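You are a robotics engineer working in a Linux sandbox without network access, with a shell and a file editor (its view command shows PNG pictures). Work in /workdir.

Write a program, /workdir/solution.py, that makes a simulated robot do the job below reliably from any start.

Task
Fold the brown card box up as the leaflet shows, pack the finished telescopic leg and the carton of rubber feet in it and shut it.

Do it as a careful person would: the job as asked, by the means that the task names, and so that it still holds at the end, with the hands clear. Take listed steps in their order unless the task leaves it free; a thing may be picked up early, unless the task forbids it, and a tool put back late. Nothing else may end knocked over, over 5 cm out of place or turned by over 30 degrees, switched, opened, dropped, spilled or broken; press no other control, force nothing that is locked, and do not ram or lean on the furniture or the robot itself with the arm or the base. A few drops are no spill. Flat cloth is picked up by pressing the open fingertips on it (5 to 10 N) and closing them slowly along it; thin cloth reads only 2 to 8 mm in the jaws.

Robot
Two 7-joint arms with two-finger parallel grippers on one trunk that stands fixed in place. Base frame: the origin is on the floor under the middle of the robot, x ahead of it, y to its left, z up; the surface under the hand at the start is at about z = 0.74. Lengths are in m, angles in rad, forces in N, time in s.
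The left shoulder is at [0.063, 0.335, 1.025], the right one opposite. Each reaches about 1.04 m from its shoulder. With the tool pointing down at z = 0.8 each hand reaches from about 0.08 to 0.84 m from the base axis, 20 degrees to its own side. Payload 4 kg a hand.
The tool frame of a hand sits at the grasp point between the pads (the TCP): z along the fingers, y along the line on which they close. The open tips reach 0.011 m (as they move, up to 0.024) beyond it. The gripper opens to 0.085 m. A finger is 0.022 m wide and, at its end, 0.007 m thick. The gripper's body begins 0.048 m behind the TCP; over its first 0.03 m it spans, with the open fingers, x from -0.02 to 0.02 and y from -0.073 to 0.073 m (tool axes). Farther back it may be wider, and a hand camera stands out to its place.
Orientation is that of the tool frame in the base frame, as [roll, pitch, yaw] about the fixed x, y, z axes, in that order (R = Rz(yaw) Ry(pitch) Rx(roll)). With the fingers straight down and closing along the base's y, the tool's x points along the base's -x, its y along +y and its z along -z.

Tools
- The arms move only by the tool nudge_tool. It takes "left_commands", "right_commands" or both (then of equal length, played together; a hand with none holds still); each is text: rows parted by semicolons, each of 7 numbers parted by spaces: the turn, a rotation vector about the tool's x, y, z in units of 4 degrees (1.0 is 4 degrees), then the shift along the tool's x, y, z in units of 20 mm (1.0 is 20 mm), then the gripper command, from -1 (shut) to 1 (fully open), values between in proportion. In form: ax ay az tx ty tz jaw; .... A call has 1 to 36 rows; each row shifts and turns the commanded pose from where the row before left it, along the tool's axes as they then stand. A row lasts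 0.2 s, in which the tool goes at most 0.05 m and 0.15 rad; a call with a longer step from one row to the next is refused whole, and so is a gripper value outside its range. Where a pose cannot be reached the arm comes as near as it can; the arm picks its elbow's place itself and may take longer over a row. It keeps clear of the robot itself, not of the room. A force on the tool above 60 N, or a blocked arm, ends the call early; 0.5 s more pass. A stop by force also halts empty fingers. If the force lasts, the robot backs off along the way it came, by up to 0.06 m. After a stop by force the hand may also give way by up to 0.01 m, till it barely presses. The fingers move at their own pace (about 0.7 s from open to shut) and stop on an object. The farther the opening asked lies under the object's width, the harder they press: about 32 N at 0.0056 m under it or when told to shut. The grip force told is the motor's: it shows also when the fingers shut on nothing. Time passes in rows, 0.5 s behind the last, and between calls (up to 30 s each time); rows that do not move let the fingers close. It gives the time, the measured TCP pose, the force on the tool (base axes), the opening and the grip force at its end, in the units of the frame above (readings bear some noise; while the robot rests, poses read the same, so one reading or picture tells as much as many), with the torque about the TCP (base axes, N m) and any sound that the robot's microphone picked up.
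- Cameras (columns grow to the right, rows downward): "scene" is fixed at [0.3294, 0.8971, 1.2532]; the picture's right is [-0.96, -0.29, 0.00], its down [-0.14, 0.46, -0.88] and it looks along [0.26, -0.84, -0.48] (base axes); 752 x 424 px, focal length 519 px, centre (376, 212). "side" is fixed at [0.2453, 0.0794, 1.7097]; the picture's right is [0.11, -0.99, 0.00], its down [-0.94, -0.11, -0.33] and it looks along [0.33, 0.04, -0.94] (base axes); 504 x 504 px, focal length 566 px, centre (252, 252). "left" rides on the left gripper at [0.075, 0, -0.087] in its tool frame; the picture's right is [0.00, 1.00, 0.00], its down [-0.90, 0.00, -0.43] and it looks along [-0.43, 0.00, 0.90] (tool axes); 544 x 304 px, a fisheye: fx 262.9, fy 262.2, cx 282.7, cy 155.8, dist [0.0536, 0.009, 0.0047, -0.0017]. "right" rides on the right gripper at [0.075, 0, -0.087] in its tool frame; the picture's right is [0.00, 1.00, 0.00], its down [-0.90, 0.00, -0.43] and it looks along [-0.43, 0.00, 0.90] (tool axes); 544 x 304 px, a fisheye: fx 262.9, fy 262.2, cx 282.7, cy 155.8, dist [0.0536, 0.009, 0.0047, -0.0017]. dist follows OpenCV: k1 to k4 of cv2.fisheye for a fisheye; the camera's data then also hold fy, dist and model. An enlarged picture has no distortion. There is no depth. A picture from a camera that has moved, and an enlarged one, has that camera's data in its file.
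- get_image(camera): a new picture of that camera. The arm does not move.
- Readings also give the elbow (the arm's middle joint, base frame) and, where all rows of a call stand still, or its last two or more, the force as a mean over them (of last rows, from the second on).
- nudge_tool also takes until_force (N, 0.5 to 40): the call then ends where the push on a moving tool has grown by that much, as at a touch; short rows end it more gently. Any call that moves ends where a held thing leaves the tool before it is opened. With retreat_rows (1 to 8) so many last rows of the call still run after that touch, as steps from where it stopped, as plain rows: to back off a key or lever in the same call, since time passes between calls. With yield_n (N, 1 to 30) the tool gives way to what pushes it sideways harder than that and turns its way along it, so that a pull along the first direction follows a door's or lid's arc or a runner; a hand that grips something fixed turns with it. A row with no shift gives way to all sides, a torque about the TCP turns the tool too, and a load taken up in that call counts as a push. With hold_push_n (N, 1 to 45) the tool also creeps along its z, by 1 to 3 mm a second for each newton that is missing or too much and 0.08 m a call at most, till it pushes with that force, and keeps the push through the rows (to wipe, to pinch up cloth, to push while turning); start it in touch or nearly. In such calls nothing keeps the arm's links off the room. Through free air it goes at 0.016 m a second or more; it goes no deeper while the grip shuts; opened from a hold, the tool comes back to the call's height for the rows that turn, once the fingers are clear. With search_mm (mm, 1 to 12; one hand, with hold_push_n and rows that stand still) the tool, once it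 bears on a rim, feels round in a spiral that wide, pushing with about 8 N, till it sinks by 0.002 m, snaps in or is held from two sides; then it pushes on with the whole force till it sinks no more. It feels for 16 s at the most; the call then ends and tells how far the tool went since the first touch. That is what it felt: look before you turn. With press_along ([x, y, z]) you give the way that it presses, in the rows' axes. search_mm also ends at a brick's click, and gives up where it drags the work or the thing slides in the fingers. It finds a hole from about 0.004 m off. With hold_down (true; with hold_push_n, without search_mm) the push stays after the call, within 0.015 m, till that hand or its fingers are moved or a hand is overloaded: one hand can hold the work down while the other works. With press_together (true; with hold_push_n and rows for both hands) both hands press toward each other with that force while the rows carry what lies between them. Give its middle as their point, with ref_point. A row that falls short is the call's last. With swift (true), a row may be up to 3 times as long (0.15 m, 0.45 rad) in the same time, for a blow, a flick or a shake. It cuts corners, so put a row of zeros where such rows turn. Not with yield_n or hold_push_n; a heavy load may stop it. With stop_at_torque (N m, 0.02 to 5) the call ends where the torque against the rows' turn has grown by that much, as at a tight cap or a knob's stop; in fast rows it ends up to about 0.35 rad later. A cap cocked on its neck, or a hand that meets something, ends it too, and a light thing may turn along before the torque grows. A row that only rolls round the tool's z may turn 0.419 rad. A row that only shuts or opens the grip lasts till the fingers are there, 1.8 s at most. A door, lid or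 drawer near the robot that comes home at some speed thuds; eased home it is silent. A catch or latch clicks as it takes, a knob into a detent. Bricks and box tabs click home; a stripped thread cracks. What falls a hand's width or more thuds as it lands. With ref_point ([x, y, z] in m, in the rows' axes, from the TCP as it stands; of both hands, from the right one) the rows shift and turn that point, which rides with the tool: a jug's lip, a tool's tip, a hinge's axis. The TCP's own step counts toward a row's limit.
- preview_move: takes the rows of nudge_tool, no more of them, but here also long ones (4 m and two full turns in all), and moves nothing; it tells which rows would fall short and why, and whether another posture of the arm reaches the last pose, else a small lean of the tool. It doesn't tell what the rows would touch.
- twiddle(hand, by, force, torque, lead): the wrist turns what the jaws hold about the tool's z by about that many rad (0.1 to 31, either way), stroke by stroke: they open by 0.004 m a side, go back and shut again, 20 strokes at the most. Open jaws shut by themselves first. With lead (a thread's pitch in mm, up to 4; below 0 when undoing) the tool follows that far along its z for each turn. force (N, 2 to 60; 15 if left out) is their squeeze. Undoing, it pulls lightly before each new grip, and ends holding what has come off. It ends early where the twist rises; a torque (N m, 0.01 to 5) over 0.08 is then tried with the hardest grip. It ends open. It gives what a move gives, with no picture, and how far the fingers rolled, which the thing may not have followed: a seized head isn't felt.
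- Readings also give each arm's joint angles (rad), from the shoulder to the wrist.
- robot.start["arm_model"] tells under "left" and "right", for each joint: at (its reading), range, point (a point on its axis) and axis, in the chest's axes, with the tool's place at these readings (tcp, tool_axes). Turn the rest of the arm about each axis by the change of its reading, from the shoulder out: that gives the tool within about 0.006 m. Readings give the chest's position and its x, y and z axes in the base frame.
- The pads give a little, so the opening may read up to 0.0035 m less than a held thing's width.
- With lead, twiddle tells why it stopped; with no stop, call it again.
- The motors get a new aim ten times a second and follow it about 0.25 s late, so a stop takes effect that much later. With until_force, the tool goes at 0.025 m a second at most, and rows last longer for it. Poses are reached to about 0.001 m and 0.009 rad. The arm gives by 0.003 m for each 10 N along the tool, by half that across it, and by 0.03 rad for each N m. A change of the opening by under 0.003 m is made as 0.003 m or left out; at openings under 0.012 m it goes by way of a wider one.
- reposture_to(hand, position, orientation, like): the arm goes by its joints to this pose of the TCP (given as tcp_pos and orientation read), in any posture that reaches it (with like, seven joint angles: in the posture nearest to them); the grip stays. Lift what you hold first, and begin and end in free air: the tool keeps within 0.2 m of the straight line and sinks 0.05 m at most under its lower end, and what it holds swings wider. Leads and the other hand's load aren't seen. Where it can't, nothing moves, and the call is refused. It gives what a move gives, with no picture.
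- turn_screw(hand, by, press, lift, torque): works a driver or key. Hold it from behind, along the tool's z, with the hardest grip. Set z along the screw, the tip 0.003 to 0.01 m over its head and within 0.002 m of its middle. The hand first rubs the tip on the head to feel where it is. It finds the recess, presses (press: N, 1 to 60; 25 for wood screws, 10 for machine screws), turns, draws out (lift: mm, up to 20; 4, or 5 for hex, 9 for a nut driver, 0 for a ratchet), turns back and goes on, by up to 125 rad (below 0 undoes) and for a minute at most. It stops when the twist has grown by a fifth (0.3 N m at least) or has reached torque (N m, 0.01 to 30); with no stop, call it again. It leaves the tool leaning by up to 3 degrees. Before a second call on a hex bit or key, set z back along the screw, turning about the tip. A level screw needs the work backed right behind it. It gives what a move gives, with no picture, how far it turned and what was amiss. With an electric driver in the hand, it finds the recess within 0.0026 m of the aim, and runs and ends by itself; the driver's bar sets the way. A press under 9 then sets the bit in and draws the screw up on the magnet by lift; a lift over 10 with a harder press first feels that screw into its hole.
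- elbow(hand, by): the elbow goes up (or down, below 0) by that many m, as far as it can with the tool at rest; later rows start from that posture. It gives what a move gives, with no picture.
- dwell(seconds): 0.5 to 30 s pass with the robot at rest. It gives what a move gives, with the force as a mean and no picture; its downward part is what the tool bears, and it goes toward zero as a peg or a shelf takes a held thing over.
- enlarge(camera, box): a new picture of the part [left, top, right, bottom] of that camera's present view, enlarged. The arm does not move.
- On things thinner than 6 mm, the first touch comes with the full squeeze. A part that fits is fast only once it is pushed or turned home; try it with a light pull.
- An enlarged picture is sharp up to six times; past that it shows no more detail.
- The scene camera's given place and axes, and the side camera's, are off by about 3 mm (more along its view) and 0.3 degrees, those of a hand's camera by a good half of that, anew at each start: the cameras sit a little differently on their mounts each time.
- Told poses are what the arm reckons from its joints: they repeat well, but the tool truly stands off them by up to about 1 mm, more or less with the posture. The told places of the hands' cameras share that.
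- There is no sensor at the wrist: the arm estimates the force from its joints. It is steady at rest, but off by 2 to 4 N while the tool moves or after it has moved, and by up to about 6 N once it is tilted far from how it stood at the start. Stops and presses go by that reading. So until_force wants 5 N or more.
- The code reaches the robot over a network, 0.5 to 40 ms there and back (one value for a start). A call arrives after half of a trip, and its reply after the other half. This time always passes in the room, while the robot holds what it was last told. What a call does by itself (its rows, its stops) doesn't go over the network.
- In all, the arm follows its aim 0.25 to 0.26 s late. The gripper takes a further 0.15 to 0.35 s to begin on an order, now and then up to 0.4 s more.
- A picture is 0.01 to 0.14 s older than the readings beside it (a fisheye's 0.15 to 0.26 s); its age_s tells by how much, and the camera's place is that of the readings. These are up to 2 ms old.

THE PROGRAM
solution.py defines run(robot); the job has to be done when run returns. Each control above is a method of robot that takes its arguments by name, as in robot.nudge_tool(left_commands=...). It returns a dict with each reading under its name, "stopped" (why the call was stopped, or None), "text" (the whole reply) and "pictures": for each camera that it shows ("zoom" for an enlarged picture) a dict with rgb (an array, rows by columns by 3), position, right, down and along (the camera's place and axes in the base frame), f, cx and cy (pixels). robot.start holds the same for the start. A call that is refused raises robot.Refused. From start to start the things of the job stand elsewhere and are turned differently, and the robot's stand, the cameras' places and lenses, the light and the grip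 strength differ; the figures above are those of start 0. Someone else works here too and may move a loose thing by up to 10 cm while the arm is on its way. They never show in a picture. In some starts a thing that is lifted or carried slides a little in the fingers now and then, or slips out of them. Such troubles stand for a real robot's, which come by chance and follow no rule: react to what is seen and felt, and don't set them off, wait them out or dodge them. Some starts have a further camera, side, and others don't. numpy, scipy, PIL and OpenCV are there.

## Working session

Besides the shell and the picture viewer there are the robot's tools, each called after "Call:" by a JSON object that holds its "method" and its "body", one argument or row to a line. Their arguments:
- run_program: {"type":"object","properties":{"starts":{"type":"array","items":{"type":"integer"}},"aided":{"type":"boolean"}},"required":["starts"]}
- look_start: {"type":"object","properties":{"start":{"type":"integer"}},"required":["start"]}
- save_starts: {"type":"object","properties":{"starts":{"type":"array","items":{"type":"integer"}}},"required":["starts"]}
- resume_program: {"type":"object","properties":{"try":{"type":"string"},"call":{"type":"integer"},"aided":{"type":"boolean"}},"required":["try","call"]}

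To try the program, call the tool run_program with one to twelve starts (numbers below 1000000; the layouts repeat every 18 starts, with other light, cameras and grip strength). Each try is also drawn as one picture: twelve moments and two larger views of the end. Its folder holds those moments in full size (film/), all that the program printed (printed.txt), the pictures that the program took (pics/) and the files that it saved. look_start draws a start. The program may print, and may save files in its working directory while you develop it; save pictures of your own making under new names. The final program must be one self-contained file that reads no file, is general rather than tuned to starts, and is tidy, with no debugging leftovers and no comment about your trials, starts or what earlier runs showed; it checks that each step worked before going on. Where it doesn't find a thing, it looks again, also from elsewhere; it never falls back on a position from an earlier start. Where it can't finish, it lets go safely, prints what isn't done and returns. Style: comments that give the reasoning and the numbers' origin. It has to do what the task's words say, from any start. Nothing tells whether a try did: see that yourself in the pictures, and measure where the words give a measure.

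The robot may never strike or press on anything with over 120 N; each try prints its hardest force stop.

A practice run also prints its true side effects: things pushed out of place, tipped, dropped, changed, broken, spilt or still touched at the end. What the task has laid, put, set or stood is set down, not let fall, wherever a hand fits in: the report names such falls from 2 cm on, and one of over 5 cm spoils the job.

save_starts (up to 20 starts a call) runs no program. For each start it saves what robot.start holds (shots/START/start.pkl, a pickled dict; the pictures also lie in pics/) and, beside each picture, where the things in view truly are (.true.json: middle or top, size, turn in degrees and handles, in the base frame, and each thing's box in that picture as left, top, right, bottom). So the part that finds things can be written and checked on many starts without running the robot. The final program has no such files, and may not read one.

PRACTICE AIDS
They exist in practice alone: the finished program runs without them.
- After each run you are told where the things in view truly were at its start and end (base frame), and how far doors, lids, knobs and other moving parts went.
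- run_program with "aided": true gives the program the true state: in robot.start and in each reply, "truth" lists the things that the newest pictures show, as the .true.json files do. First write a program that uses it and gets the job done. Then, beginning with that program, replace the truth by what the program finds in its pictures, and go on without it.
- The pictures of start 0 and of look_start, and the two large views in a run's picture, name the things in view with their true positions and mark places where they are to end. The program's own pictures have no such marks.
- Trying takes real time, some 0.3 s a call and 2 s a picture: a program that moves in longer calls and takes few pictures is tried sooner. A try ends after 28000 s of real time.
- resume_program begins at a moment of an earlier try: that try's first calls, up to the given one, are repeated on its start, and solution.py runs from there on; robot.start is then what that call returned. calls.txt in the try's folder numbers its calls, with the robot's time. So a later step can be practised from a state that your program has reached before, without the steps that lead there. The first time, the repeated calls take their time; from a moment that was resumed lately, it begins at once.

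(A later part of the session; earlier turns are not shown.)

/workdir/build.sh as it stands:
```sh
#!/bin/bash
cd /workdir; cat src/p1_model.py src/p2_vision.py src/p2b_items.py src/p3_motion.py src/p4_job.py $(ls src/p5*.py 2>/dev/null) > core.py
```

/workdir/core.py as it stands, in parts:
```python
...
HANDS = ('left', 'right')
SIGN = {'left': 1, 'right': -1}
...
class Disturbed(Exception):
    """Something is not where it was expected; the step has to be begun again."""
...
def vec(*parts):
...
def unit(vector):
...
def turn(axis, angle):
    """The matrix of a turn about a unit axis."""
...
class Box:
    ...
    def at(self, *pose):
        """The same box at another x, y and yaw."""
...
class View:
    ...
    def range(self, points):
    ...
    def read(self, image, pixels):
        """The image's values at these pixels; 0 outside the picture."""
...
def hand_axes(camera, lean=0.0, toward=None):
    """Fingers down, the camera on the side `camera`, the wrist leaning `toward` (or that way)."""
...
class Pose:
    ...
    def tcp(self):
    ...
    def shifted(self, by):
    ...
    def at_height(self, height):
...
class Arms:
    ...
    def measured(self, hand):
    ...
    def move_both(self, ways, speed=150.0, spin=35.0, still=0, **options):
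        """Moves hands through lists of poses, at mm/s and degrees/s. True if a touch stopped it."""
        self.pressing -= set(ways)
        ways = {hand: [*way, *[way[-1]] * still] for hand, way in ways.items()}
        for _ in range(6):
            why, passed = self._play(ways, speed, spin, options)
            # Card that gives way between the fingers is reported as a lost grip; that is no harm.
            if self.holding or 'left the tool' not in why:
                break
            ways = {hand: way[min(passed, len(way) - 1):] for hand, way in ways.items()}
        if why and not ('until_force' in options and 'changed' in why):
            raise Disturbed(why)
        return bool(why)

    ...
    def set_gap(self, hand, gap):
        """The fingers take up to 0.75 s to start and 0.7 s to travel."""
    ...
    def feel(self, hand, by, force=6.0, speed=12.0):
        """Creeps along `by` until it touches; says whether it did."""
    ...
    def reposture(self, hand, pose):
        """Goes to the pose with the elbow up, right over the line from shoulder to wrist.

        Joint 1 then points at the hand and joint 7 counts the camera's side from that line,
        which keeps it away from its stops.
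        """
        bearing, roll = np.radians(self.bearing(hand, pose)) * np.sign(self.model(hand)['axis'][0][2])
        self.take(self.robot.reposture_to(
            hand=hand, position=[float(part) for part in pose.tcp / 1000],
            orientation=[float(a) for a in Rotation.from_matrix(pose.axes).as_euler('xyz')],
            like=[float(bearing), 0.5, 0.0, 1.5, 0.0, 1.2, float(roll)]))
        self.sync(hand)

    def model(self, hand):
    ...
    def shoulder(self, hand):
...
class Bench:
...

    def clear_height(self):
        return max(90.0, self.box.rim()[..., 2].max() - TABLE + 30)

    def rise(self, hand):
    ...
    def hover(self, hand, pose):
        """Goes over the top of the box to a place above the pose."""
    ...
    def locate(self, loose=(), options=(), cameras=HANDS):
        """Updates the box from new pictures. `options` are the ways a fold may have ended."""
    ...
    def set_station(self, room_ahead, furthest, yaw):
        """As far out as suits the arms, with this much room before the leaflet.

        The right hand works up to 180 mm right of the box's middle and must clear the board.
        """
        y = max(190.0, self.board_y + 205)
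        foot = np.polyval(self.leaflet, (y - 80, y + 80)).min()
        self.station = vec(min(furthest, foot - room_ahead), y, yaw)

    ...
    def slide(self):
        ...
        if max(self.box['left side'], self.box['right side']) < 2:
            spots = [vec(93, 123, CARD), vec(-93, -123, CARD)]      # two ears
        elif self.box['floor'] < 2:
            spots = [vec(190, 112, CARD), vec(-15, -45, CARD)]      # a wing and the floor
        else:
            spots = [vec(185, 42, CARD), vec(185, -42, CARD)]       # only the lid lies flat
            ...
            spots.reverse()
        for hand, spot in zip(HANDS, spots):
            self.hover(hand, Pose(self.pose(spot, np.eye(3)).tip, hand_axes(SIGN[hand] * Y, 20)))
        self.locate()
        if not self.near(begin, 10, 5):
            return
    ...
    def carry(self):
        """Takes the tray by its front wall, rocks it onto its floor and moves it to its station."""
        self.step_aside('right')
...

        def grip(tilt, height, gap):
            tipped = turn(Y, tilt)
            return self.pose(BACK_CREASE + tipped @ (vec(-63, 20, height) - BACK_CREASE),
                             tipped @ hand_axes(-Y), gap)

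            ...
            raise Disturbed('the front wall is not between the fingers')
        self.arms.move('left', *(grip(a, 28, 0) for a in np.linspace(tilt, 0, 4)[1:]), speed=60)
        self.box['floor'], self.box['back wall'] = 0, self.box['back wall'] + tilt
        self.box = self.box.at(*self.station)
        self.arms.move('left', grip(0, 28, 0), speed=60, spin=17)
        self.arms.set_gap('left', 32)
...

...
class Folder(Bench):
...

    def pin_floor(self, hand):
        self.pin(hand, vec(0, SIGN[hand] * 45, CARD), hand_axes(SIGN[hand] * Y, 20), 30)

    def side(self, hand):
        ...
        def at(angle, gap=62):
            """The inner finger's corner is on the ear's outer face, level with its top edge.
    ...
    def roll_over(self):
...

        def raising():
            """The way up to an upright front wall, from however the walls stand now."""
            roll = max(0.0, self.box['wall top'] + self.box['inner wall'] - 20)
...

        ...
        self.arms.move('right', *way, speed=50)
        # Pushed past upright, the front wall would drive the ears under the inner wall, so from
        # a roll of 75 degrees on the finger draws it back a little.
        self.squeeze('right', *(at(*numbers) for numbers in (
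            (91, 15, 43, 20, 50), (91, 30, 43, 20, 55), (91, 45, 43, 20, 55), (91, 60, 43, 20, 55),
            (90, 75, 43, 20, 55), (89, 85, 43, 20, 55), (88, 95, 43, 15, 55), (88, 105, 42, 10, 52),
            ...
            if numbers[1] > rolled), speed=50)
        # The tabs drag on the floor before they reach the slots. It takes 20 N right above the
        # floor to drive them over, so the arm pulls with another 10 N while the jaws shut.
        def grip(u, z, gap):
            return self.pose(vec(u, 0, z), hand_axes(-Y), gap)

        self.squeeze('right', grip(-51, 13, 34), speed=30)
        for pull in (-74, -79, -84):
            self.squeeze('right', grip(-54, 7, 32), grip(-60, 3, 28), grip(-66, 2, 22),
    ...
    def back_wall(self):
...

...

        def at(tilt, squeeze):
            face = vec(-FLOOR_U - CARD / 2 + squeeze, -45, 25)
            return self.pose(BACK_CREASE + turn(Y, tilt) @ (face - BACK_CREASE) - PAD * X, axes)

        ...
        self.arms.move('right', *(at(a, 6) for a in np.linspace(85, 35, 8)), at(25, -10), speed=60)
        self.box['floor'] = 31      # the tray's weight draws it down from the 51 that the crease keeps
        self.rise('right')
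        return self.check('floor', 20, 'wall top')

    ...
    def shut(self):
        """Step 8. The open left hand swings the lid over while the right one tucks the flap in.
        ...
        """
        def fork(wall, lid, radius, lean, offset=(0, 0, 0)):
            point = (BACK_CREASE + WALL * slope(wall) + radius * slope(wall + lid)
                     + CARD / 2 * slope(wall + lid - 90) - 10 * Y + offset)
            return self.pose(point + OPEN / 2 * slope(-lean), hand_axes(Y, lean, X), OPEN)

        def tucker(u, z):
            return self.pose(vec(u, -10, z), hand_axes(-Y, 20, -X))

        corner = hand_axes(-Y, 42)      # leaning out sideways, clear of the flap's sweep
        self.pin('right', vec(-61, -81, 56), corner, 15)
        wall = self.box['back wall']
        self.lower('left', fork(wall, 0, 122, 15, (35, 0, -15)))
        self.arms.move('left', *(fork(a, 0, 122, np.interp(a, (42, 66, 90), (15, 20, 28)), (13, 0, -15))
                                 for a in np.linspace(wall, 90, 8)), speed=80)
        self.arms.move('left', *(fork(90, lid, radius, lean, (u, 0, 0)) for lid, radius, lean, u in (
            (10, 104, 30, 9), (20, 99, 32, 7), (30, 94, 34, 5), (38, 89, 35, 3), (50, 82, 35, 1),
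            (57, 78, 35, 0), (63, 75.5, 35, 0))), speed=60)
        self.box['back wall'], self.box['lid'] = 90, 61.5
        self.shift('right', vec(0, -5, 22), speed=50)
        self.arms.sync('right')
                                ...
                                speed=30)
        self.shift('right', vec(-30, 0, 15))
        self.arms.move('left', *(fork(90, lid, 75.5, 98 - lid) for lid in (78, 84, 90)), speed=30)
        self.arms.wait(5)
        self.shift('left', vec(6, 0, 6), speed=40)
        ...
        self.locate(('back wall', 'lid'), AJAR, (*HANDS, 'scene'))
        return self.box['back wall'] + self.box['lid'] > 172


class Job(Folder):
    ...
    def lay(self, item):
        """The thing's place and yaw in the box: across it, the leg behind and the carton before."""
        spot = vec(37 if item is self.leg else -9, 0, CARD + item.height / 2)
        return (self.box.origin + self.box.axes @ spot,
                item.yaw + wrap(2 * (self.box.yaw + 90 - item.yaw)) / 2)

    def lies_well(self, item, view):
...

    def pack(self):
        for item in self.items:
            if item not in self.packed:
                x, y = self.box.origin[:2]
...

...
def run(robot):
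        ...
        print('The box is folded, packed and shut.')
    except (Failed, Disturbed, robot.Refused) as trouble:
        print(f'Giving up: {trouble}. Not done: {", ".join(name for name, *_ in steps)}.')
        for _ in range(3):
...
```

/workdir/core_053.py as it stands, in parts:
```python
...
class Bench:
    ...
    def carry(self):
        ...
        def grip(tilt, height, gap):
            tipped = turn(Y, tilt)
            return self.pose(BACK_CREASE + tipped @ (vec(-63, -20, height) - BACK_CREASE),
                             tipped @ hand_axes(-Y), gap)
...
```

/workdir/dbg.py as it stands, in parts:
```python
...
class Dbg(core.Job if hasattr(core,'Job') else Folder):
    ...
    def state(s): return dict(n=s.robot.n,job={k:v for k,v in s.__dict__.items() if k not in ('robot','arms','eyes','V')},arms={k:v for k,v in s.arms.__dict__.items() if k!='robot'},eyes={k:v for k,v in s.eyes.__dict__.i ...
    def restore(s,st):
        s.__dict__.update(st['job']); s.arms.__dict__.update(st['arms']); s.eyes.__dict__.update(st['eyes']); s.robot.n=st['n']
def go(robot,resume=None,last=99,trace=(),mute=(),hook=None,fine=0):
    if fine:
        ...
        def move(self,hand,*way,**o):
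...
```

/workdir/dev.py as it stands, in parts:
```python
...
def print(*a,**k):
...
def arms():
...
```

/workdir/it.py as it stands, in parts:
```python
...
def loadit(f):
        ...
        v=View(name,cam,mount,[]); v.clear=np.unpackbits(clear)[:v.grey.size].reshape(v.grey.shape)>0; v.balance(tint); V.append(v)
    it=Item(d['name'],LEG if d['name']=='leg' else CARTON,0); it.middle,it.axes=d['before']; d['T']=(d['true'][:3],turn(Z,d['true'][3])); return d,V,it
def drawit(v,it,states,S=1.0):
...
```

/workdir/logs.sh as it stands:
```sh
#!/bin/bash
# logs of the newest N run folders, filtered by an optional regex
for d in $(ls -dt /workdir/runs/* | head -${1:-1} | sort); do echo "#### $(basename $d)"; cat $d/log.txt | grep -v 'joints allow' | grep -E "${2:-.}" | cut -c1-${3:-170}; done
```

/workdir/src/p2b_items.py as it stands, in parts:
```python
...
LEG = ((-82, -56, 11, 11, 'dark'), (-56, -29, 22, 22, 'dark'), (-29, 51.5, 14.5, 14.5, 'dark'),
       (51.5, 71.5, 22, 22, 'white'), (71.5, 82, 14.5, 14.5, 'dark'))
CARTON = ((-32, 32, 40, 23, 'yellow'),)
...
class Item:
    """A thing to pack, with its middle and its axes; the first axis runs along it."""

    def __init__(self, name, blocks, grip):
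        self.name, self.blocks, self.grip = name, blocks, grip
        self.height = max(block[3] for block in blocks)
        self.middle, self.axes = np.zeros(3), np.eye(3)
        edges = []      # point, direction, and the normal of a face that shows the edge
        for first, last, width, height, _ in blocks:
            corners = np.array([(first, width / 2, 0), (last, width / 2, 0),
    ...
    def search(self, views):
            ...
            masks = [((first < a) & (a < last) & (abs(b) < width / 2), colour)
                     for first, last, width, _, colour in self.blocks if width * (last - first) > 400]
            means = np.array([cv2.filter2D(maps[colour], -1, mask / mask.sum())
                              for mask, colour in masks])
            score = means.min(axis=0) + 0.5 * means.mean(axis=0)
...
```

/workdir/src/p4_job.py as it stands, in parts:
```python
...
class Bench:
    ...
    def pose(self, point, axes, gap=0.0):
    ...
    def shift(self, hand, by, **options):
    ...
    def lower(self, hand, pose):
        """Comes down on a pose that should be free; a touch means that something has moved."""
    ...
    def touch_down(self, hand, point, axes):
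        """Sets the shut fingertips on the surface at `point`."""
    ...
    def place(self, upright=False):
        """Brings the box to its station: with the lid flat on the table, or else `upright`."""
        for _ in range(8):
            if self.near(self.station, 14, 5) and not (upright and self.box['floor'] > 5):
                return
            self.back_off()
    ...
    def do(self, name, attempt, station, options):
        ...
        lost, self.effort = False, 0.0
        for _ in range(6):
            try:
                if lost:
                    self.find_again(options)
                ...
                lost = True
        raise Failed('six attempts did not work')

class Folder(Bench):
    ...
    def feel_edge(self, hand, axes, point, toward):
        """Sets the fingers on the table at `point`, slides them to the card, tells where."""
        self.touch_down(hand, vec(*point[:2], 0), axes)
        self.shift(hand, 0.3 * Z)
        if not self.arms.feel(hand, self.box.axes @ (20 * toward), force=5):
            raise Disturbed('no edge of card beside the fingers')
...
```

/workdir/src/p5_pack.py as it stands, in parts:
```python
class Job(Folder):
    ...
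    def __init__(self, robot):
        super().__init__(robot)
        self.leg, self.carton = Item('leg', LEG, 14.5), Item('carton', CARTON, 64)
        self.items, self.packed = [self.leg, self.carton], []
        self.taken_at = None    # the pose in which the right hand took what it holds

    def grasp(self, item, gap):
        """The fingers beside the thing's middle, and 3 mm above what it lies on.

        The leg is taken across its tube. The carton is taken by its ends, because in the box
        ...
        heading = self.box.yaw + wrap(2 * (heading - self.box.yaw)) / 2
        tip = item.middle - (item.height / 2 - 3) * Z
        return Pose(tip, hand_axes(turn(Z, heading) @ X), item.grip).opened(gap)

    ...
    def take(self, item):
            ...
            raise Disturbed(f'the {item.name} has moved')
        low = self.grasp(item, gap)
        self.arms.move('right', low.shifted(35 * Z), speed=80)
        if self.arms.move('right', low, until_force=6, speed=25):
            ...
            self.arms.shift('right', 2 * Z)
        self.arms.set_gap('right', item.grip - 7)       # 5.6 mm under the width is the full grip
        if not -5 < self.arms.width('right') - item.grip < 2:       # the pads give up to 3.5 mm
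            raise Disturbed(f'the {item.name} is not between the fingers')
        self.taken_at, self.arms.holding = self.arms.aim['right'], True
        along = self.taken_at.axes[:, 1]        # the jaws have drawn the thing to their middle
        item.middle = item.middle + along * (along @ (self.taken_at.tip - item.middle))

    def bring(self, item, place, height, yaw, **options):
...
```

View /workdir/v1.png

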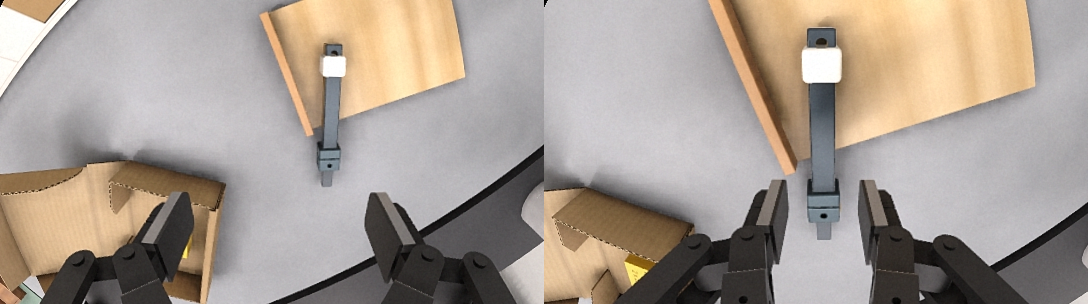

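```bash
cd /workdir; python - <<'E'
p='src/p5_pack.py'; s=open(p).read()
s=s.replace('''        self.leg, self.carton = Item('leg', LEG, 14.5), Item('carton', CARTON, 64)
''','''        self.leg = Item('leg', LEG, 14.5, [shift * X for shift in (0, -16, 18, 38)])
        self.carton = Item('carton', CARTON, 64, [shift * Y for shift in (0, -12, 12)])
''')
s=s.replace('''    def grasp(self, item, gap):
        """The fingers beside the thing's middle, and 3 mm above what it lies on.
''','''    def grasp(self, item, gap, hold=(0, 0, 0)):
        """The fingers beside the thing's middle or another hold, 3 mm above what it lies on.
''')
s=s.replace("        tip = item.middle - (item.height / 2 - 3) * Z\n","        tip = item.middle + item.axes @ hold - (item.height / 2 - 3) * Z\n")
a=s.index("        low = self.grasp(item, gap)\n"); b=s.index("        self.arms.set_gap('right', item.grip - 7)")
s=s[:a]+'''        # If a finger lands on a neighbour, a narrower opening or another hold may get past it.
        for low in (self.grasp(item, gap),
                    *(self.grasp(item, item.grip + 9, hold) for hold in item.holds)):
            self.arms.move('right', low.shifted(35 * Z), speed=80, still=3)
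            if not self.arms.move('right', low, until_force=6, speed=25):
                break
            if self.arms.measured('right').tcp[2] < low.tcp[2] + 6:     # only the board itself
                self.arms.shift('right', 2 * Z)
                break
            self.arms.shift('right', 15 * Z)
        else:
            self.items.reverse()        # taking the other thing first may make room
            raise Disturbed(f'something lies beside the {item.name}')
'''+s[b:]
open(p,'w').write(s)
p='src/p2b_items.py'; s=open(p).read()
s=s.replace('''    """A thing to pack, with its middle and its axes; the first axis runs along it."""

    def __init__(self, name, blocks, grip):
        self.name, self.blocks, self.grip = name, blocks, grip
''','''    """A thing to pack, with its middle and its axes; the first axis runs along it.

    It is `grip` wide between the fingers, at each of its `holds`.
    """

    def __init__(self, name, blocks, grip, holds):
        self.name, self.blocks, self.grip, self.holds = name, blocks, grip, holds
''')
open(p,'w').write(s)
p='src/p4_job.py'; s=open(p).read()
s=s.replace("        for _ in range(6):\n            try:\n                if lost","        for _ in range(8):\n            try:\n                if lost").replace("six attempts","eight attempts")
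open(p,'w').write(s)
E
./build.sh; python - <<'E'
s=open('/workdir/dbg.py').read()
s=s.replace("    def restore(s,st):\n","    def restore(s,st):\n        if not hasattr(st['job']['leg'],'holds'): st['job']={k:v for k,v in st['job'].items() if k not in ('leg','carton','items','packed')}\n")
open('/workdir/dbg.py','w').write(s)
E
sed -i 's/CARTON,0)/CARTON,0,[])/' it.py
```

```text
(no output)
```

Call:
{"method": "resume_program", "body": {
  "try": "062_start22",
  "call": 400,
  "aided": true
}}

```text
start 22: the program ran to its end; ended at 1057 s after 263 calls; force stops 0; side effects: sp feet was dropped, not set down; carton of rubber feet was let fall 5 cm into its place; picture: runs/067_start22/film.png
truly, at the start (base frame, m): brown card box middle [0.415, 0.147, 0.741], turned -67.0 degrees; finished telescopic leg middle [0.424, -0.157, 0.76], turned 75.0 degrees; brown card box inside top [0.417, 0.148, 0.743], turned -67.0 degrees; carton of rubber feet middle [0.483, -0.177, 0.76], turned 75.0 degrees; brown card box left back ear middle [0.452, 0.296, 0.741], turned to 0.0 degrees (shut 90.0, open 0.0); brown card box back wall middle [0.501, 0.183, 0.741], turned to -0.0 degrees (shut 90.0, open 0.0); brown card box left lid wing middle [0.541, 0.321, 0.741], turned to 0.0 degrees (shut 90.0, open 0.0); order board middle [0.457, -0.159, 0.752], turned -15.0 degrees; brown card box lid middle [0.582, 0.217, 0.741], turned to -0.0 degrees (shut 90.0, open 0.0); brown card box left side middle [0.367, 0.26, 0.741], turned to 0.0 degrees (shut 90.0, open 0.0); brown card box lid flap middle [0.659, 0.25, 0.741], turned to 0.0 degrees (shut 90.0, open 0.0); brown card box left front ear middle [0.282, 0.224, 0.741], turned to -0.0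 degrees (shut 90.0, open 0.0); brown card box right back ear middle [0.548, 0.07, 0.741], turned to 0.0 degrees (shut 90.0, open 0.0); brown card box right front ear middle [0.378, -0.002, 0.741], turned to -0.0 degrees (shut 90.0, open 0.0); brown card box right lid wing middle [0.628, 0.116, 0.741], turned to 0.0 degrees (shut 90.0, open 0.0); brown card box front wall middle [0.329, 0.111, 0.741], turned to -0.0 degrees (shut 90.0, open 0.0)
truly, at the end (base frame, m): brown card box middle [0.407, 0.19, 0.741], turned -50.0 degrees; finished telescopic leg middle [0.438, 0.215, 0.754], turned 130.0 degrees; brown card box inside top [0.409, 0.192, 0.743], turned -50.0 degrees; carton of rubber feet middle [0.404, 0.187, 0.754], turned 130.0 degrees; brown card box left back ear middle [0.413, 0.283, 0.768], turned to 89.5 degrees (shut 90.0, open 0.0); brown card box left lid wing middle [0.351, 0.264, 0.775], turned to 88.1 degrees (shut 90.0, open 0.0); brown card box wall top middle [0.359, 0.15, 0.795], turned to 85.2 degrees (shut 90.0, open 0.0); brown card box left side middle [0.346, 0.265, 0.768], turned to 90.0 degrees (shut 90.0, open 0.0); brown card box right lid wing middle [0.47, 0.122, 0.775], turned to 88.0 degrees (shut 90.0, open 0.0); brown card box front wall middle [0.356, 0.148, 0.768], turned to 89.5 degrees (shut 90.0, open 0.0); brown card box right side middle [0.469, 0.116, 0.768], turned to 89.8 degrees (shut 90.0, open 0.0); brown card box lid flap middle [0.365, 0.155, 0.773], turned to 87.5 degrees (shut 90.0, open 0.0); brown card box inner wall middle [0.362, 0.152, 0.769], turned to 94.0 degrees (shut 90.0, open 0.0); brown card box lid middle [0.413, 0.195, 0.795], turned to 92.2 degrees (shut 90.0, open 0.0); brown card box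 back wall middle [0.46, 0.234, 0.768], turned to 87.6 degrees (shut 90.0, open 0.0); order board middle [0.45, -0.16, 0.752], turned -12.0 degrees
truly, parts that move: brown card box left back ear turns from 90 (shut) to 0 (open) degrees: 0 at the start, 0 to 90 on the way, 89.5 at the end; brown card box back wall turns from 90 (shut) to 0 (open) degrees: -0 at the start, -0 to 90.5 on the way, 87.6 at the end; brown card box left lid wing turns from 90 (shut) to 0 (open) degrees: 0 at the start, 0 to 88.4 on the way, 88.1 at the end; brown card box lid turns from 90 (shut) to 0 (open) degrees: -0 at the start, -0.5 to 92.2 on the way, 92.2 at the end; brown card box left side turns from 90 (shut) to 0 (open) degrees: 0 at the start, 0 to 90.1 on the way, 90 at the end; brown card box lid flap turns from 90 (shut) to 0 (open) degrees: 0 at the start, 0 to 108.8 on the way, 87.5 at the end; brown card box left front ear turns from 90 (shut) to 0 (open) degrees: -0 at the start, -0 to 89.6 on the way, 89.6 at the end; brown card box right back ear turns from 90 (shut) to 0 (open) degrees: 0 at the start, 0 to 90 on the way, 89.5 at the end
```

```bash
cd /workdir; ./logs.sh 1 . 150 | grep -v -E 'loc |worst|search' | tail -n +10
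```

```text
INJECT leg 2 0.6
PRINT leg and carton packed: injected slip
   leg fit 497 52 true [394. -83. 756. 286.   5.] err [ 0.  2. -2.  0. -2.]
   leg fit 501 51 true [394. -83. 756. 286.   5.] err [ 1.   1.5 -2.  -0.5 -2. ]
  inhand 505 fin [-1.9 -0.1 18. ] tilt 2 w 15.9
   leg fit 512 39 true [408. 189. 825. 310.   2.] err [-0.6 -0.4 -5.1 -0.4 -1.8]
   leg fit 512 54 true [408. 189. 825. 310.   2.] err [ 0.1  1.1 -0.  -0.4 -1.8]
INJECT leg 5 (0, 18)
PRINT leg and carton packed: the leg has met something above the floor
   leg fit 538 53 true [395. -83. 756. 285.   5.] err [-1.  1. -3.  1. -0.]
   leg fit 542 53 true [395. -83. 756. 285.   5.] err [-0.5  0.5 -3.   0.5 -0. ]
   leg fit 553 47 true [407. 189. 827. 310.   1.] err [-0.4  0.4 -0.  -0.5 -0.5]
   leg fit 553 54 true [407. 189. 827. 310.   1.] err [ 0.2  1.3  2.5 -0.5  0.2]
   leg fit 560 57 true [438. 215. 754. 310.   0.] err [-1.6  2.2  0.  -0.5  0. ]
   carton fit 572 57 true [ 477. -176.  760.  258.    0.] err [ 0.5 -0.5 -1.5  0.5  1. ]
   carton fit 576 51 true [ 477. -176.  760.  258.    0.] err [ 0.5 -0.5 -1.5 -0.   1. ]
  inhand 580 car [0.9 0.3 6.9] tilt 1 w 63.2
INJECT carton 4 1
PRINT leg and carton packed: injected slip
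   carton fit 607 71 true [408. 192. 754. 311.   0.] err [-0.5 -1.  -2.   0.5 11.5]
   carton fit 611 55 true [408. 192. 754. 311.   0.] err [-1.  -1.5 -2.   0.  11.5]
  inhand 615 car [ 1.7 -0.3  6.9] tilt 12 w 63.2
   leg fit 629 59 true [438. 215. 754. 310.   0.] err [ 0.2  1.1  0.  -0.4  0. ]
   carton fit 629 78 true [403. 188. 754. 310.   0.] err [ 0.8  0.8  0.5 -0.4  0. ]
  done 629 L(149 199 200)F(2 -1 -2)w0G27 R(-8 -0 180)F(-1 -1 -1)w76G0  box -1 0 1 0 bw=37 fw=90 lf=54
== step 12 lid shut call 629 t=996 real=186
  done 663 L(90 158 170)F(1 -2 -2)w0G27 R(-138 -120 170)F(-2 -3 -2)w0G28  box -1 0 1 0 bw=88 fw=90 l=92 lf=88
== end call 663 real=224
```

```bash
cd /workdir; python - <<'E'
p='src/p4_job.py'; s=open(p).read()
s=s.replace('''        self.touch_down(hand, vec(*point[:2], 0), axes)
        self.shift(hand, 0.3 * Z)
''','''        self.lower(hand, self.pose(vec(*point[:2], 6), axes))
        if self.arms.feel(hand, -14 * Z):
            self.shift(hand, 0.3 * Z)
        else:       # the card overhangs the table's edge here
            self.arms.move(hand, self.arms.aim[hand].at_height(0))
''')
open(p,'w').write(s)
p='src/p5_pack.py'; s=open(p).read()
s=s.replace('''        self.taken_at, self.arms.holding = self.arms.aim['right'], True
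''','''        self.taken_at, self.arms.holding = self.arms.aim['right'], True
        if item is self.carton:     # too narrow for its tilt to be seen; it settles when set down
            item.axes = turn(Z, item.yaw)
''')
open(p,'w').write(s)
E
./build.sh
python - <<'E'
import glob,re,collections
W=collections.defaultdict(lambda:collections.defaultdict(list))
for f in glob.glob('/workdir/runs/06[12]*/log.txt'):
    st=None
    for l in open(f):
        m=re.match(r'== step \d+ (.*) call',l)
        if m: st=m[1][:22]
        m=re.match(r'  worst gap (\d+)@\d+ joint (-?\d+)(\w+)@\d+ elbowy (-?\d+)@\d+ j6 (\d+)',l)
        if m:
            n=f.split('start')[1].split('/')[0]
            W[st]['gap'].append((int(m[1]),n)); W[st]['joint'].append((int(m[2]),m[3],n)); W[st]['elb'].append((int(m[4]),n)); W[st]['j6'].append((int(m[5]),n))
for k,v in W.items(): print(k.ljust(23),*[str(min(x)).replace("'",'') for x in v.values()])
E
grep -h 'survey' runs/06[12]*/log.txt | cut -c1-110; grep -h CHECK runs/06[12]*/log.txt | awk '{for(i=1;i<=NF;i++) if($i=="got"){g=$(i+1);t=$(i+3);n=$2$3; d=g-t; if(!(n in lo)||g<lo[n])lo[n]=g; if(!(n in tl)||t<tl[n])tl[n]=t}} END{for(n in lo) print n,"min got",lo[n],"min true",tl[n]}'; grep -h TEXT runs/06[12]*/log.txt | sed 's/TEXT [0-9]*//' | cut -c1-70 | sed 's/[0-9.]\+/N/g' | sort | uniq -c | sort -rn | head -8
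```

```text
right side up           (165, 3) (1, lj4, 15) (-272, 3) (2, 23)
left side up            (164, 2) (14, lj4, 25) (-138, 11) (16, 25)
left front ear in       (175, 22) (11, lj4, 25) (-122, 11) (25, 27)
left back ear in        (179, 22) (25, lj4, 25) (-122, 11) (25, 27)
right back ear in       (178, 27) (15, lj4, 25) (-162, 23) (21, 25)
right front ear in      (178, 25) (15, lj4, 25) (-173, 11) (21, 25)
front wall up           (140, 21) (15, lj4, 25) (-104, 25) (21, 25)
inner wall rolled over  (116, 27) (15, rj7, 27) (-99, 15) (40, 25)
tabs clicked home       (127, 15) (38, rj7, 19) (-30, 11) (62, 15)
back wall up            (129, 20) (31, rj7, 27) (-134, 25) (17, 25)
right wing in           (159, 15) (25, rj4, 2) (-116, 25) (38, 25)
left wing in            (156, 20) (27, rj6, 20) (-126, 23) (37, 25)
flap in                 (148, 27) (31, lj6, 17) (-110, 3) (42, 25)
leg and carton packed   (158, 23) (4, lj4, 25) (-330, 27) (15, 25)
lid shut                (177, 8) (16, lj6, 17) (-224, 22) (22, 25)
survey [515.2 115.4  16.2] [0.5 0.3 0.3] [  0.1 834. ] -58.0
survey [410.1 183.8  86.5] [ 0.2 -1.  -0.1] [ -0.1 776.6] -43.0
survey [527.1 188.   83.1] [-0.4 -0.1 -0. ] [ -0.2 827.3] -121.0
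survey [380.3 163.8  29.2] [0.4 0.2 0.1] [  0.2 724.1] -34.0
survey [564.5 172.5  81. ] [-0.5 -0.2  0. ] [  0.  919.3] -100.0
survey [463.2 150.7   8.8] [ 0.1 -0.4 -0.1] [  0.3 767.8] -34.0
survey [565.4 173.1  80.9] [ 0.5 -0.7  0. ] [  0.  920.7] -124.0
survey [427.8 154.6   5.8] [ 0.7 -0.2 -0. ] [  0.2 747.6] -88.0
survey [415.  147.   22.8] [ 0.  -0.  -0.3] [  0.1 698.3] -43.0
survey [400.2 140.2  -0.1] [-1.2 -0.4  0.2] [ -0.1 742. ] -37.0
survey [395.6 184.8 340.7] [-1.4  0.4  0.1] [  0.1 705.5] 2.0
survey [393.1 156.8  60.1] [-0.4  1.   0.2] [ -0.2 746.6] -97.0
survey [394.8 181.7 342.7] [ 0.2  0.  -0.1] [  0.2 685.2] 5.0
survey [426.4 155.    6. ] [-0.6  0.   0. ] [  0.2 745.9] -91.0
leftwing min got 80 min true 87
floorTrue min got 32 min true 31
frontwall min got 34 min true 3
flapTrue min got 52 min true 54
rightback min got 82 min true 85
rightwing min got 84 min true 86
leftside min got 82 min true 86
rightside min got 84 min true 85
rightfront min got 82 min true 85
leftfront min got 86 min true 86
leftback min got 84 min true 87
     12    heard: click, click
```

```bash
cd /workdir; grep -B1 -A1 -h 'other arm' runs/0[3-6]*/log.txt | cut -c1-230 | head -9; for f in runs/06[12]*/log.txt; do echo -n "$(echo $f | sed 's/.*start//;s/\/.*//'): "; sed -n '/== step 7/,/== step 8/p' $f | grep -E 'worst' | awk '{printf "%s ",$3}'; sed -n '/== step 7/,/== step 8/p' $f | grep -m1 ' loc ' | cut -c10-32; done
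```

```text
  STOP 299 stopped in row 1 (right hand): the held thing left the tool; the commanded pose is now the measured one
  TEXT 311 right hand out of reach, approached as far as the arm can: row 3 (row 3: the arm would meet the other arm; short by 0.016 m and 0.0 rad)
PRINT inner wall rolled over: a pose is out of reach
--
  STOP 379 stopped in row 3 (right hand): the held thing left the tool; the commanded pose is now the measured one
  TEXT 385 right hand out of reach, approached as far as the arm can: row 3 (row 3: the arm would meet the other arm; short by 0.006 m and 0.0 rad)
PRINT inner wall rolled over: a pose is out of reach
11: 139@236  [490.1 185.8   4. ] er
15: 129@280  [454.2 195.8   1. ] er
17: 134@284  [484.4 194.2   1.1] er
19: 135@261  [456.5 195.1   0.3] er
2: 134@284  [486.7 191.1   3.2] er
8: 136@244  [481.7 185.5   1.4] er
20: 121@281  [485.2 194.1   1.6] er
21: j.show('  [470.7 188.   -0.3] er
22: 138@250  [420.4 190.2   1.8] er
23: 138@235  [431.4 189.8  -1.1] er
24: j.show('  [426.7 213.7 357.4] er
25: 139@255  [395.7 191.3   4.5] er
27: 116@239  [415.6 216.2 357.9] er
3: 134@248  [466.7 190.7  -0.3] er
```

```bash
cd /workdir; f=$(grep -l 'other arm' runs/0[3-6]*/log.txt); echo $f; for g in $f; do grep -E 'worst' $g | tail -1; done; grep -E '^  \. 2(7[0-9]|8[0-9]|9[0-9])' runs/062_start20/log.txt | awk '{print $2,$3,$5,$6,$7,$8,$9,$10,$11,$12,$13,$14}' | cut -c1-110 | sed -n '1,22p'; sed -n '/== step 7/,/== step 8/p' runs/062_start27/log.txt | cut -c1-120; sed -n '225,245p' runs/062_start27/calls.txt | cut -c1-90
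```

```text
runs/044_start8/log.txt
270 L(44 5)F(-5 0 29)w0G34 R(-51 0 27)F(-1 2 1)w30G4 g143 box
271 L(44 5)F(-5 0 29)w0G33 R(-51 0 26)F(-1 0 5)w30G4 g143 box
272 L(44 5)F(-5 -0 29)w0G34 R(-50 0 17)F(0 1 7)w34G1 g139 box
276 L(45 6)F(-4 -0 29)w0G34 R(-51 -0 90)F(-1 1 2)w34G0 g123 box
281 L(42 6)F(-4 -1 28)w0G34 R(-53 1 117)F(-0 -1 2)w34G0 g121 box
282 L(42 6)F(-4 -0 29)w0G35 R(-90 -0 117)F(2 -1 3)w70G0 g146 box
283 L(43 6)F(-4 -0 29)w0G34 R(-90 -0 117)F(2 -1 3)w70G0 g146 box
284 L(43 6)F(-4 -1 29)w0G34 R(-90 -1 40)F(-1 -0 4)w70G0 g163 box
285 L(43 6)F(-4 -1 28)w0G34 R(-38 -0 53)F(-4 -4 1)w70G2 g170 box
286 L(43 6)F(-4 -1 29)w0G33 R(-49 -1 50)F(-4 -3 0)w58G16 g171 box
287 L(43 6)F(-3 -1 28)w0G34 R(-49 -1 48)F(-5 -4 1)w58G23 g162 box
288 L(43 6)F(-3 -1 30)w0G34 R(-48 -1 46)F(-4 -4 9)w56G37 g149 box
289 L(43 6)F(-3 -1 30)w0G34 R(-51 -1 43)F(-7 -5 14)w54G38 g132 box
290 L(43 6)F(-3 -1 30)w0G34 R(-54 -1 42)F(-9 -9 24)w54G36 g134 box
291 L(43 6)F(-3 -1 30)w0G34 R(-51 -1 13)F(-1 -0 3)w41G23 g136 box
292 L(43 6)F(-3 -1 30)w0G34 R(-54 0 8)F(-3 -1 3)w30G2 g141 box
293 L(43 5)F(-3 -1 30)w0G34 R(-57 -1 3)F(1 -0 2)w27G1 g143 box
294 L(43 5)F(-3 -1 30)w0G34 R(-58 -1 3)F(2 -2 4)w27G2 g144 box
295 L(43 5)F(-3 -1 30)w0G34 R(-63 -1 3)F(4 -2 4)w23G2 g149 box
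296 L(43 6)F(-5 -1 30)w0G34 R(-64 -1 3)F(11 1 3)w9G44 g150 box
297 L(42 6)F(-6 -1 31)w0G34 R(-64 -1 3)F(15 2 3)w9G44 g151 box
299 L(41 6)F(-7 -1 31)w0G34 R(-65 -2 4)F(2 -2 -2)w9G44 g150 box
== step 7 inner wall rolled over and locked call 225 t=390 real=295
  loc 236 [415.6 216.2 357.9] err [ 0.8 -0.4  0.2] hits 129 0.92 x1
  STOP 250 stopped in row 1 (right hand): the held thing left the tool; the commanded pose is now the measured one
  STOP 253 stopped in row 3 (right hand): the held thing left the tool; the commanded pose is now the measured one
  loc 266 [415.6 215.8 357.8] err [ 0.3 -0.2 -0.3] hits 248 0.98 x1 fw 89/90 iw 95/102 wt 85/77
  TEXT 270 heard: click, click
  loc 276 [416.4 215.6 357.8] err [ 0.8 -0.4 -0.2] hits 241 0.97 x1 fw 89/90 iw 95/94 wt 85/85
  done 276 L(44 -13 6)F(-6 1 31)w0G27 R(-63 1 89)F(-0 -0 -1)w0G27  box -0 0 1 0 fw=90 iw=94 wt=85
  worst gap 116@239 joint 15rj7@239 elbowy -90@226 j6 45@226
== step 8 back wall up call 276 t=451 real=354
225 389.8 s get_image
226 390.9 s nudge_tool
227 392.6 s nudge_tool
228 393.5 s nudge_tool
229 394.8 s nudge_tool
230 395.9 s nudge_tool
231 400.1 s nudge_tool
232 401.7 s nudge_tool
233 403.2 s nudge_tool
234 404.3 s dwell
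235 404.3 s get_image
236 404.4 s get_image
237 405.2 s nudge_tool
238 407.9 s nudge_tool
239 411.7 s nudge_tool
240 413.1 s nudge_tool
241 414.1 s nudge_tool
242 415.0 s nudge_tool
243 415.9 s nudge_tool
244 416.9 s nudge_tool
245 417.6 s nudge_tool
```

```bash
cd /workdir; python - <<'E'
p='src/p4_job.py'; s=open(p).read()
def rep(a,b):
    global s
    assert a in s, a
    s=s.replace(a,b)
rep('''        for hand, spot in zip(HANDS, spots):
            self.hover(hand, Pose(self.pose(spot, np.eye(3)).tip, hand_axes(SIGN[hand] * Y, 20)))
        self.locate()
''','''        leans = []
        for hand, spot in zip(HANDS, spots):
            # A wrist gets no nearer its shoulder than 250 mm, so close in it leans ahead as well.
            tip, out = self.box.origin + self.box.axes @ spot, SIGN[hand] * Y
            distance = np.linalg.norm((tip - self.arms.shoulder(hand))[:2])
            ahead = np.interp(distance, (300, 520), (1.5, 0))
            leans.append(hand_axes(out, 20, unit(out + ahead * X)))
            self.hover(hand, Pose(tip, leans[-1]))
        self.locate()
''')
rep('''        for hand, spot in zip(HANDS, spots):
            axes = hand_axes(SIGN[hand] * Y, 20)
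            self.touch_down''','''        for hand, spot, axes in zip(HANDS, spots, leans):
            self.touch_down''')
rep("vec(-63, 20, height)","vec(-63, -20, height)")
rep("self.board_y + 205","self.board_y + 197")
rep('''        """Takes the tray by its front wall, rocks it onto its floor and moves it to its station."""''',
    '''        """Takes the tray by its front wall, rocks it onto its floor, slides it to its station."""''')
rep('''        self.box['floor'] = 31      # the tray's weight draws it down from the 51 that the crease keeps
''','''        self.box['floor'] = 31      # the crease keeps 51 degrees, but the tray's weight sags it
''')
rep('''        self.arms.move('left', *(fork(a, 0, 122, np.interp(a, (42, 66, 90), (15, 20, 28)), (13, 0, -15))
                                 for a in np.linspace(wall, 90, 8)), speed=80)
''','''        self.arms.move('left', *(
            fork(a, 0, 122, np.interp(a, (42, 66, 90), (15, 20, 28)), (13, 0, -15))
            for a in np.linspace(wall, 90, 8)), speed=80)
''')
rep('''        self.box['back wall'], self.box['lid'] = 90, 61.5
        self.shift''','''        self.box['back wall'], self.box['lid'] = 90, 61.5      # the arm's give takes 1.5 degrees
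        # The flap's edge now hangs before the front wall. The right hand goes round to its face.
        self.shift''')
rep('''        self.shift('right', vec(-30, 0, 15))
''','''        self.shift('right', vec(-30, 0, 15))
        # The lid is pressed home and held there until its crease has set.
''')
rep('''        wall = self.box['back wall']
        self.lower('left', fork''','''        # First the back wall comes upright, with the lid in line; then the lid swings over.
        wall = self.box['back wall']
        self.lower('left', fork''')
rep('''        def fork(wall, lid, radius, lean, offset=(0, 0, 0)):
''','''        def fork(wall, lid, radius, lean, offset=(0, 0, 0)):
            """The near finger is on the lid's outer face, `radius` from its crease."""
''')
rep('''        def tucker(u, z):
''','''        def tucker(u, z):
            """Leans toward the robot, out of the lid's way."""
''')
rep('''        def at(tilt, squeeze):
            face''','''        def at(tilt, squeeze):
            """On the front wall, half way up; 9 mm of squeeze give the friction that lifts it."""
            face''')
rep('''        return self.box['back wall'] + self.box['lid'] > 172''','''        return self.box['back wall'] + self.box['lid'] > 172     # 180 is level''')
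rep('''        def grip(tilt, height, gap):
            tipped''','''        def grip(tilt, height, gap):
            """Astride the double front wall, whose middle is at u = -63."""
            tipped''')
rep('''        # The tabs drag on the floor before they reach the slots. It takes 20 N right above the
        # floor to drive them over, so the arm pulls with another 10 N while the jaws shut.
        def grip(u, z, gap):
            return self.pose(vec(u, 0, z), hand_axes(-Y), gap)

''','''        # The tabs drag on the floor before they reach the slots. It takes 20 N right above the
        # floor to drive them over, so the arm pulls with another 10 N while the jaws shut.
''')
rep('''        def raising():
''','''        def grip(u, z, gap):
            return self.pose(vec(u, 0, z), hand_axes(-Y), gap)

        def raising():
''')
rep('''        # Pushed past upright, the front wall would drive the ears under the inner wall, so from
        # a roll of 75 degrees on the finger draws it back a little.
''','''        # Pushed past upright, the front wall would drive the ears under the inner wall, so from
        # a roll of 75 degrees on the finger draws it back a little. The jaws close in as the
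        # inner wall comes down, which keeps the near finger just behind the front wall.
''')
rep('''    def clear_height(self):
''','''    def clear_height(self):
        """30 mm over the highest card, and over upright walls at least."""
''')
rep('''    def pin_floor(self, hand):
''','''    def pin_floor(self, hand):
        """30 N hold the box against a push of 25 N: card on table gives 0.33, pad on card 0.57."""
''')
open(p,'w').write(s)

p='src/p3_motion.py'; s=open(p).read()
rep('''        bearing, roll = np.radians(self.bearing(hand, pose)) * np.sign(self.model(hand)['axis'][0][2])
''','''        sense = np.sign(self.model(hand)['axis'][0][2])
        bearing, roll = sense * np.radians(self.bearing(hand, pose))
''')
rep('''            # Card that gives way between the fingers is reported as a lost grip; that is no harm.
''','''            # Card that gives way between the fingers counts as a lost grip; the move goes on.
''')
open(p,'w').write(s)

p='src/p5_pack.py'; s=open(p).read()
rep('''    except (Failed, Disturbed, robot.Refused) as trouble:
        print(f'Giving up''','''    except Exception as trouble:    # whatever the cause, the hands have to let go safely
        print(f'Giving up''')
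rep('''        """The thing's place and yaw in the box: across it, the leg behind and the carton before."""
''','''        """The thing's place and yaw in the box: across it, the leg behind and the carton before.

        That leaves a finger's room behind the leg, and room for the flap before the carton.
        """
''')
rep('''    def pack(self):
''','''    def pack(self):
        """Each thing is checked in its place, and once more after the other has gone in."""
''')
open(p,'w').write(s)
E
./build.sh; awk 'length>100{print FILENAME": "FNR": "length}' src/*.py; python -m pyflakes core.py 2>&1 | head; python -m pycodestyle --max-line-length=100 core.py 2>&1 | head -3; grep -n -i -E '\bstart [0-9]|trial|earlier run|debug|TODO' core.py
cat > solution.py <<'E'
import sys; sys.path.insert(0,'/workdir')
import dbg
def run(robot): dbg.go(robot,mute=('ear','side','wing'))
E
```

```text
src/p2b_items.py: 101: 102
src/p4_job.py: 594: 101
python3.13: No module named pyflakes
python3.13: No module named pycodestyle
```

```bash
cd /workdir; python - <<'E'
p='src/p2b_items.py'; s=open(p).read()
s=s.replace('''                     for first, last, width, _, colour in self.blocks if width * (last - first) > 400]
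''','''                     for first, last, width, _, colour in self.blocks
                     if width * (last - first) > 400]       # smaller blocks are lost in the blur
''')
open(p,'w').write(s)
E
sed -n 594p src/p4_job.py; sed -i 's/self.box\[.back wall.\], self.box\[.lid.\] = 90, 61.5      # the arm.s give takes 1.5 degrees/self.box['"'back wall'"'], self.box['"'lid'"'] = 90, 61.5      # 63, less the arm'"'"'s give/' src/p4_job.py; ./build.sh;  awk 'length>100{print FILENAME": "FNR": "$0}' src/*.py; python -c "import core"
```

```text
        self.arms.move('left', *(fork(90, lid, radius, lean, (u, 0, 0)) for lid, radius, lean, u in (
src/p4_job.py: 594:         self.arms.move('left', *(fork(90, lid, radius, lean, (u, 0, 0)) for lid, radius, lean, u in (
```

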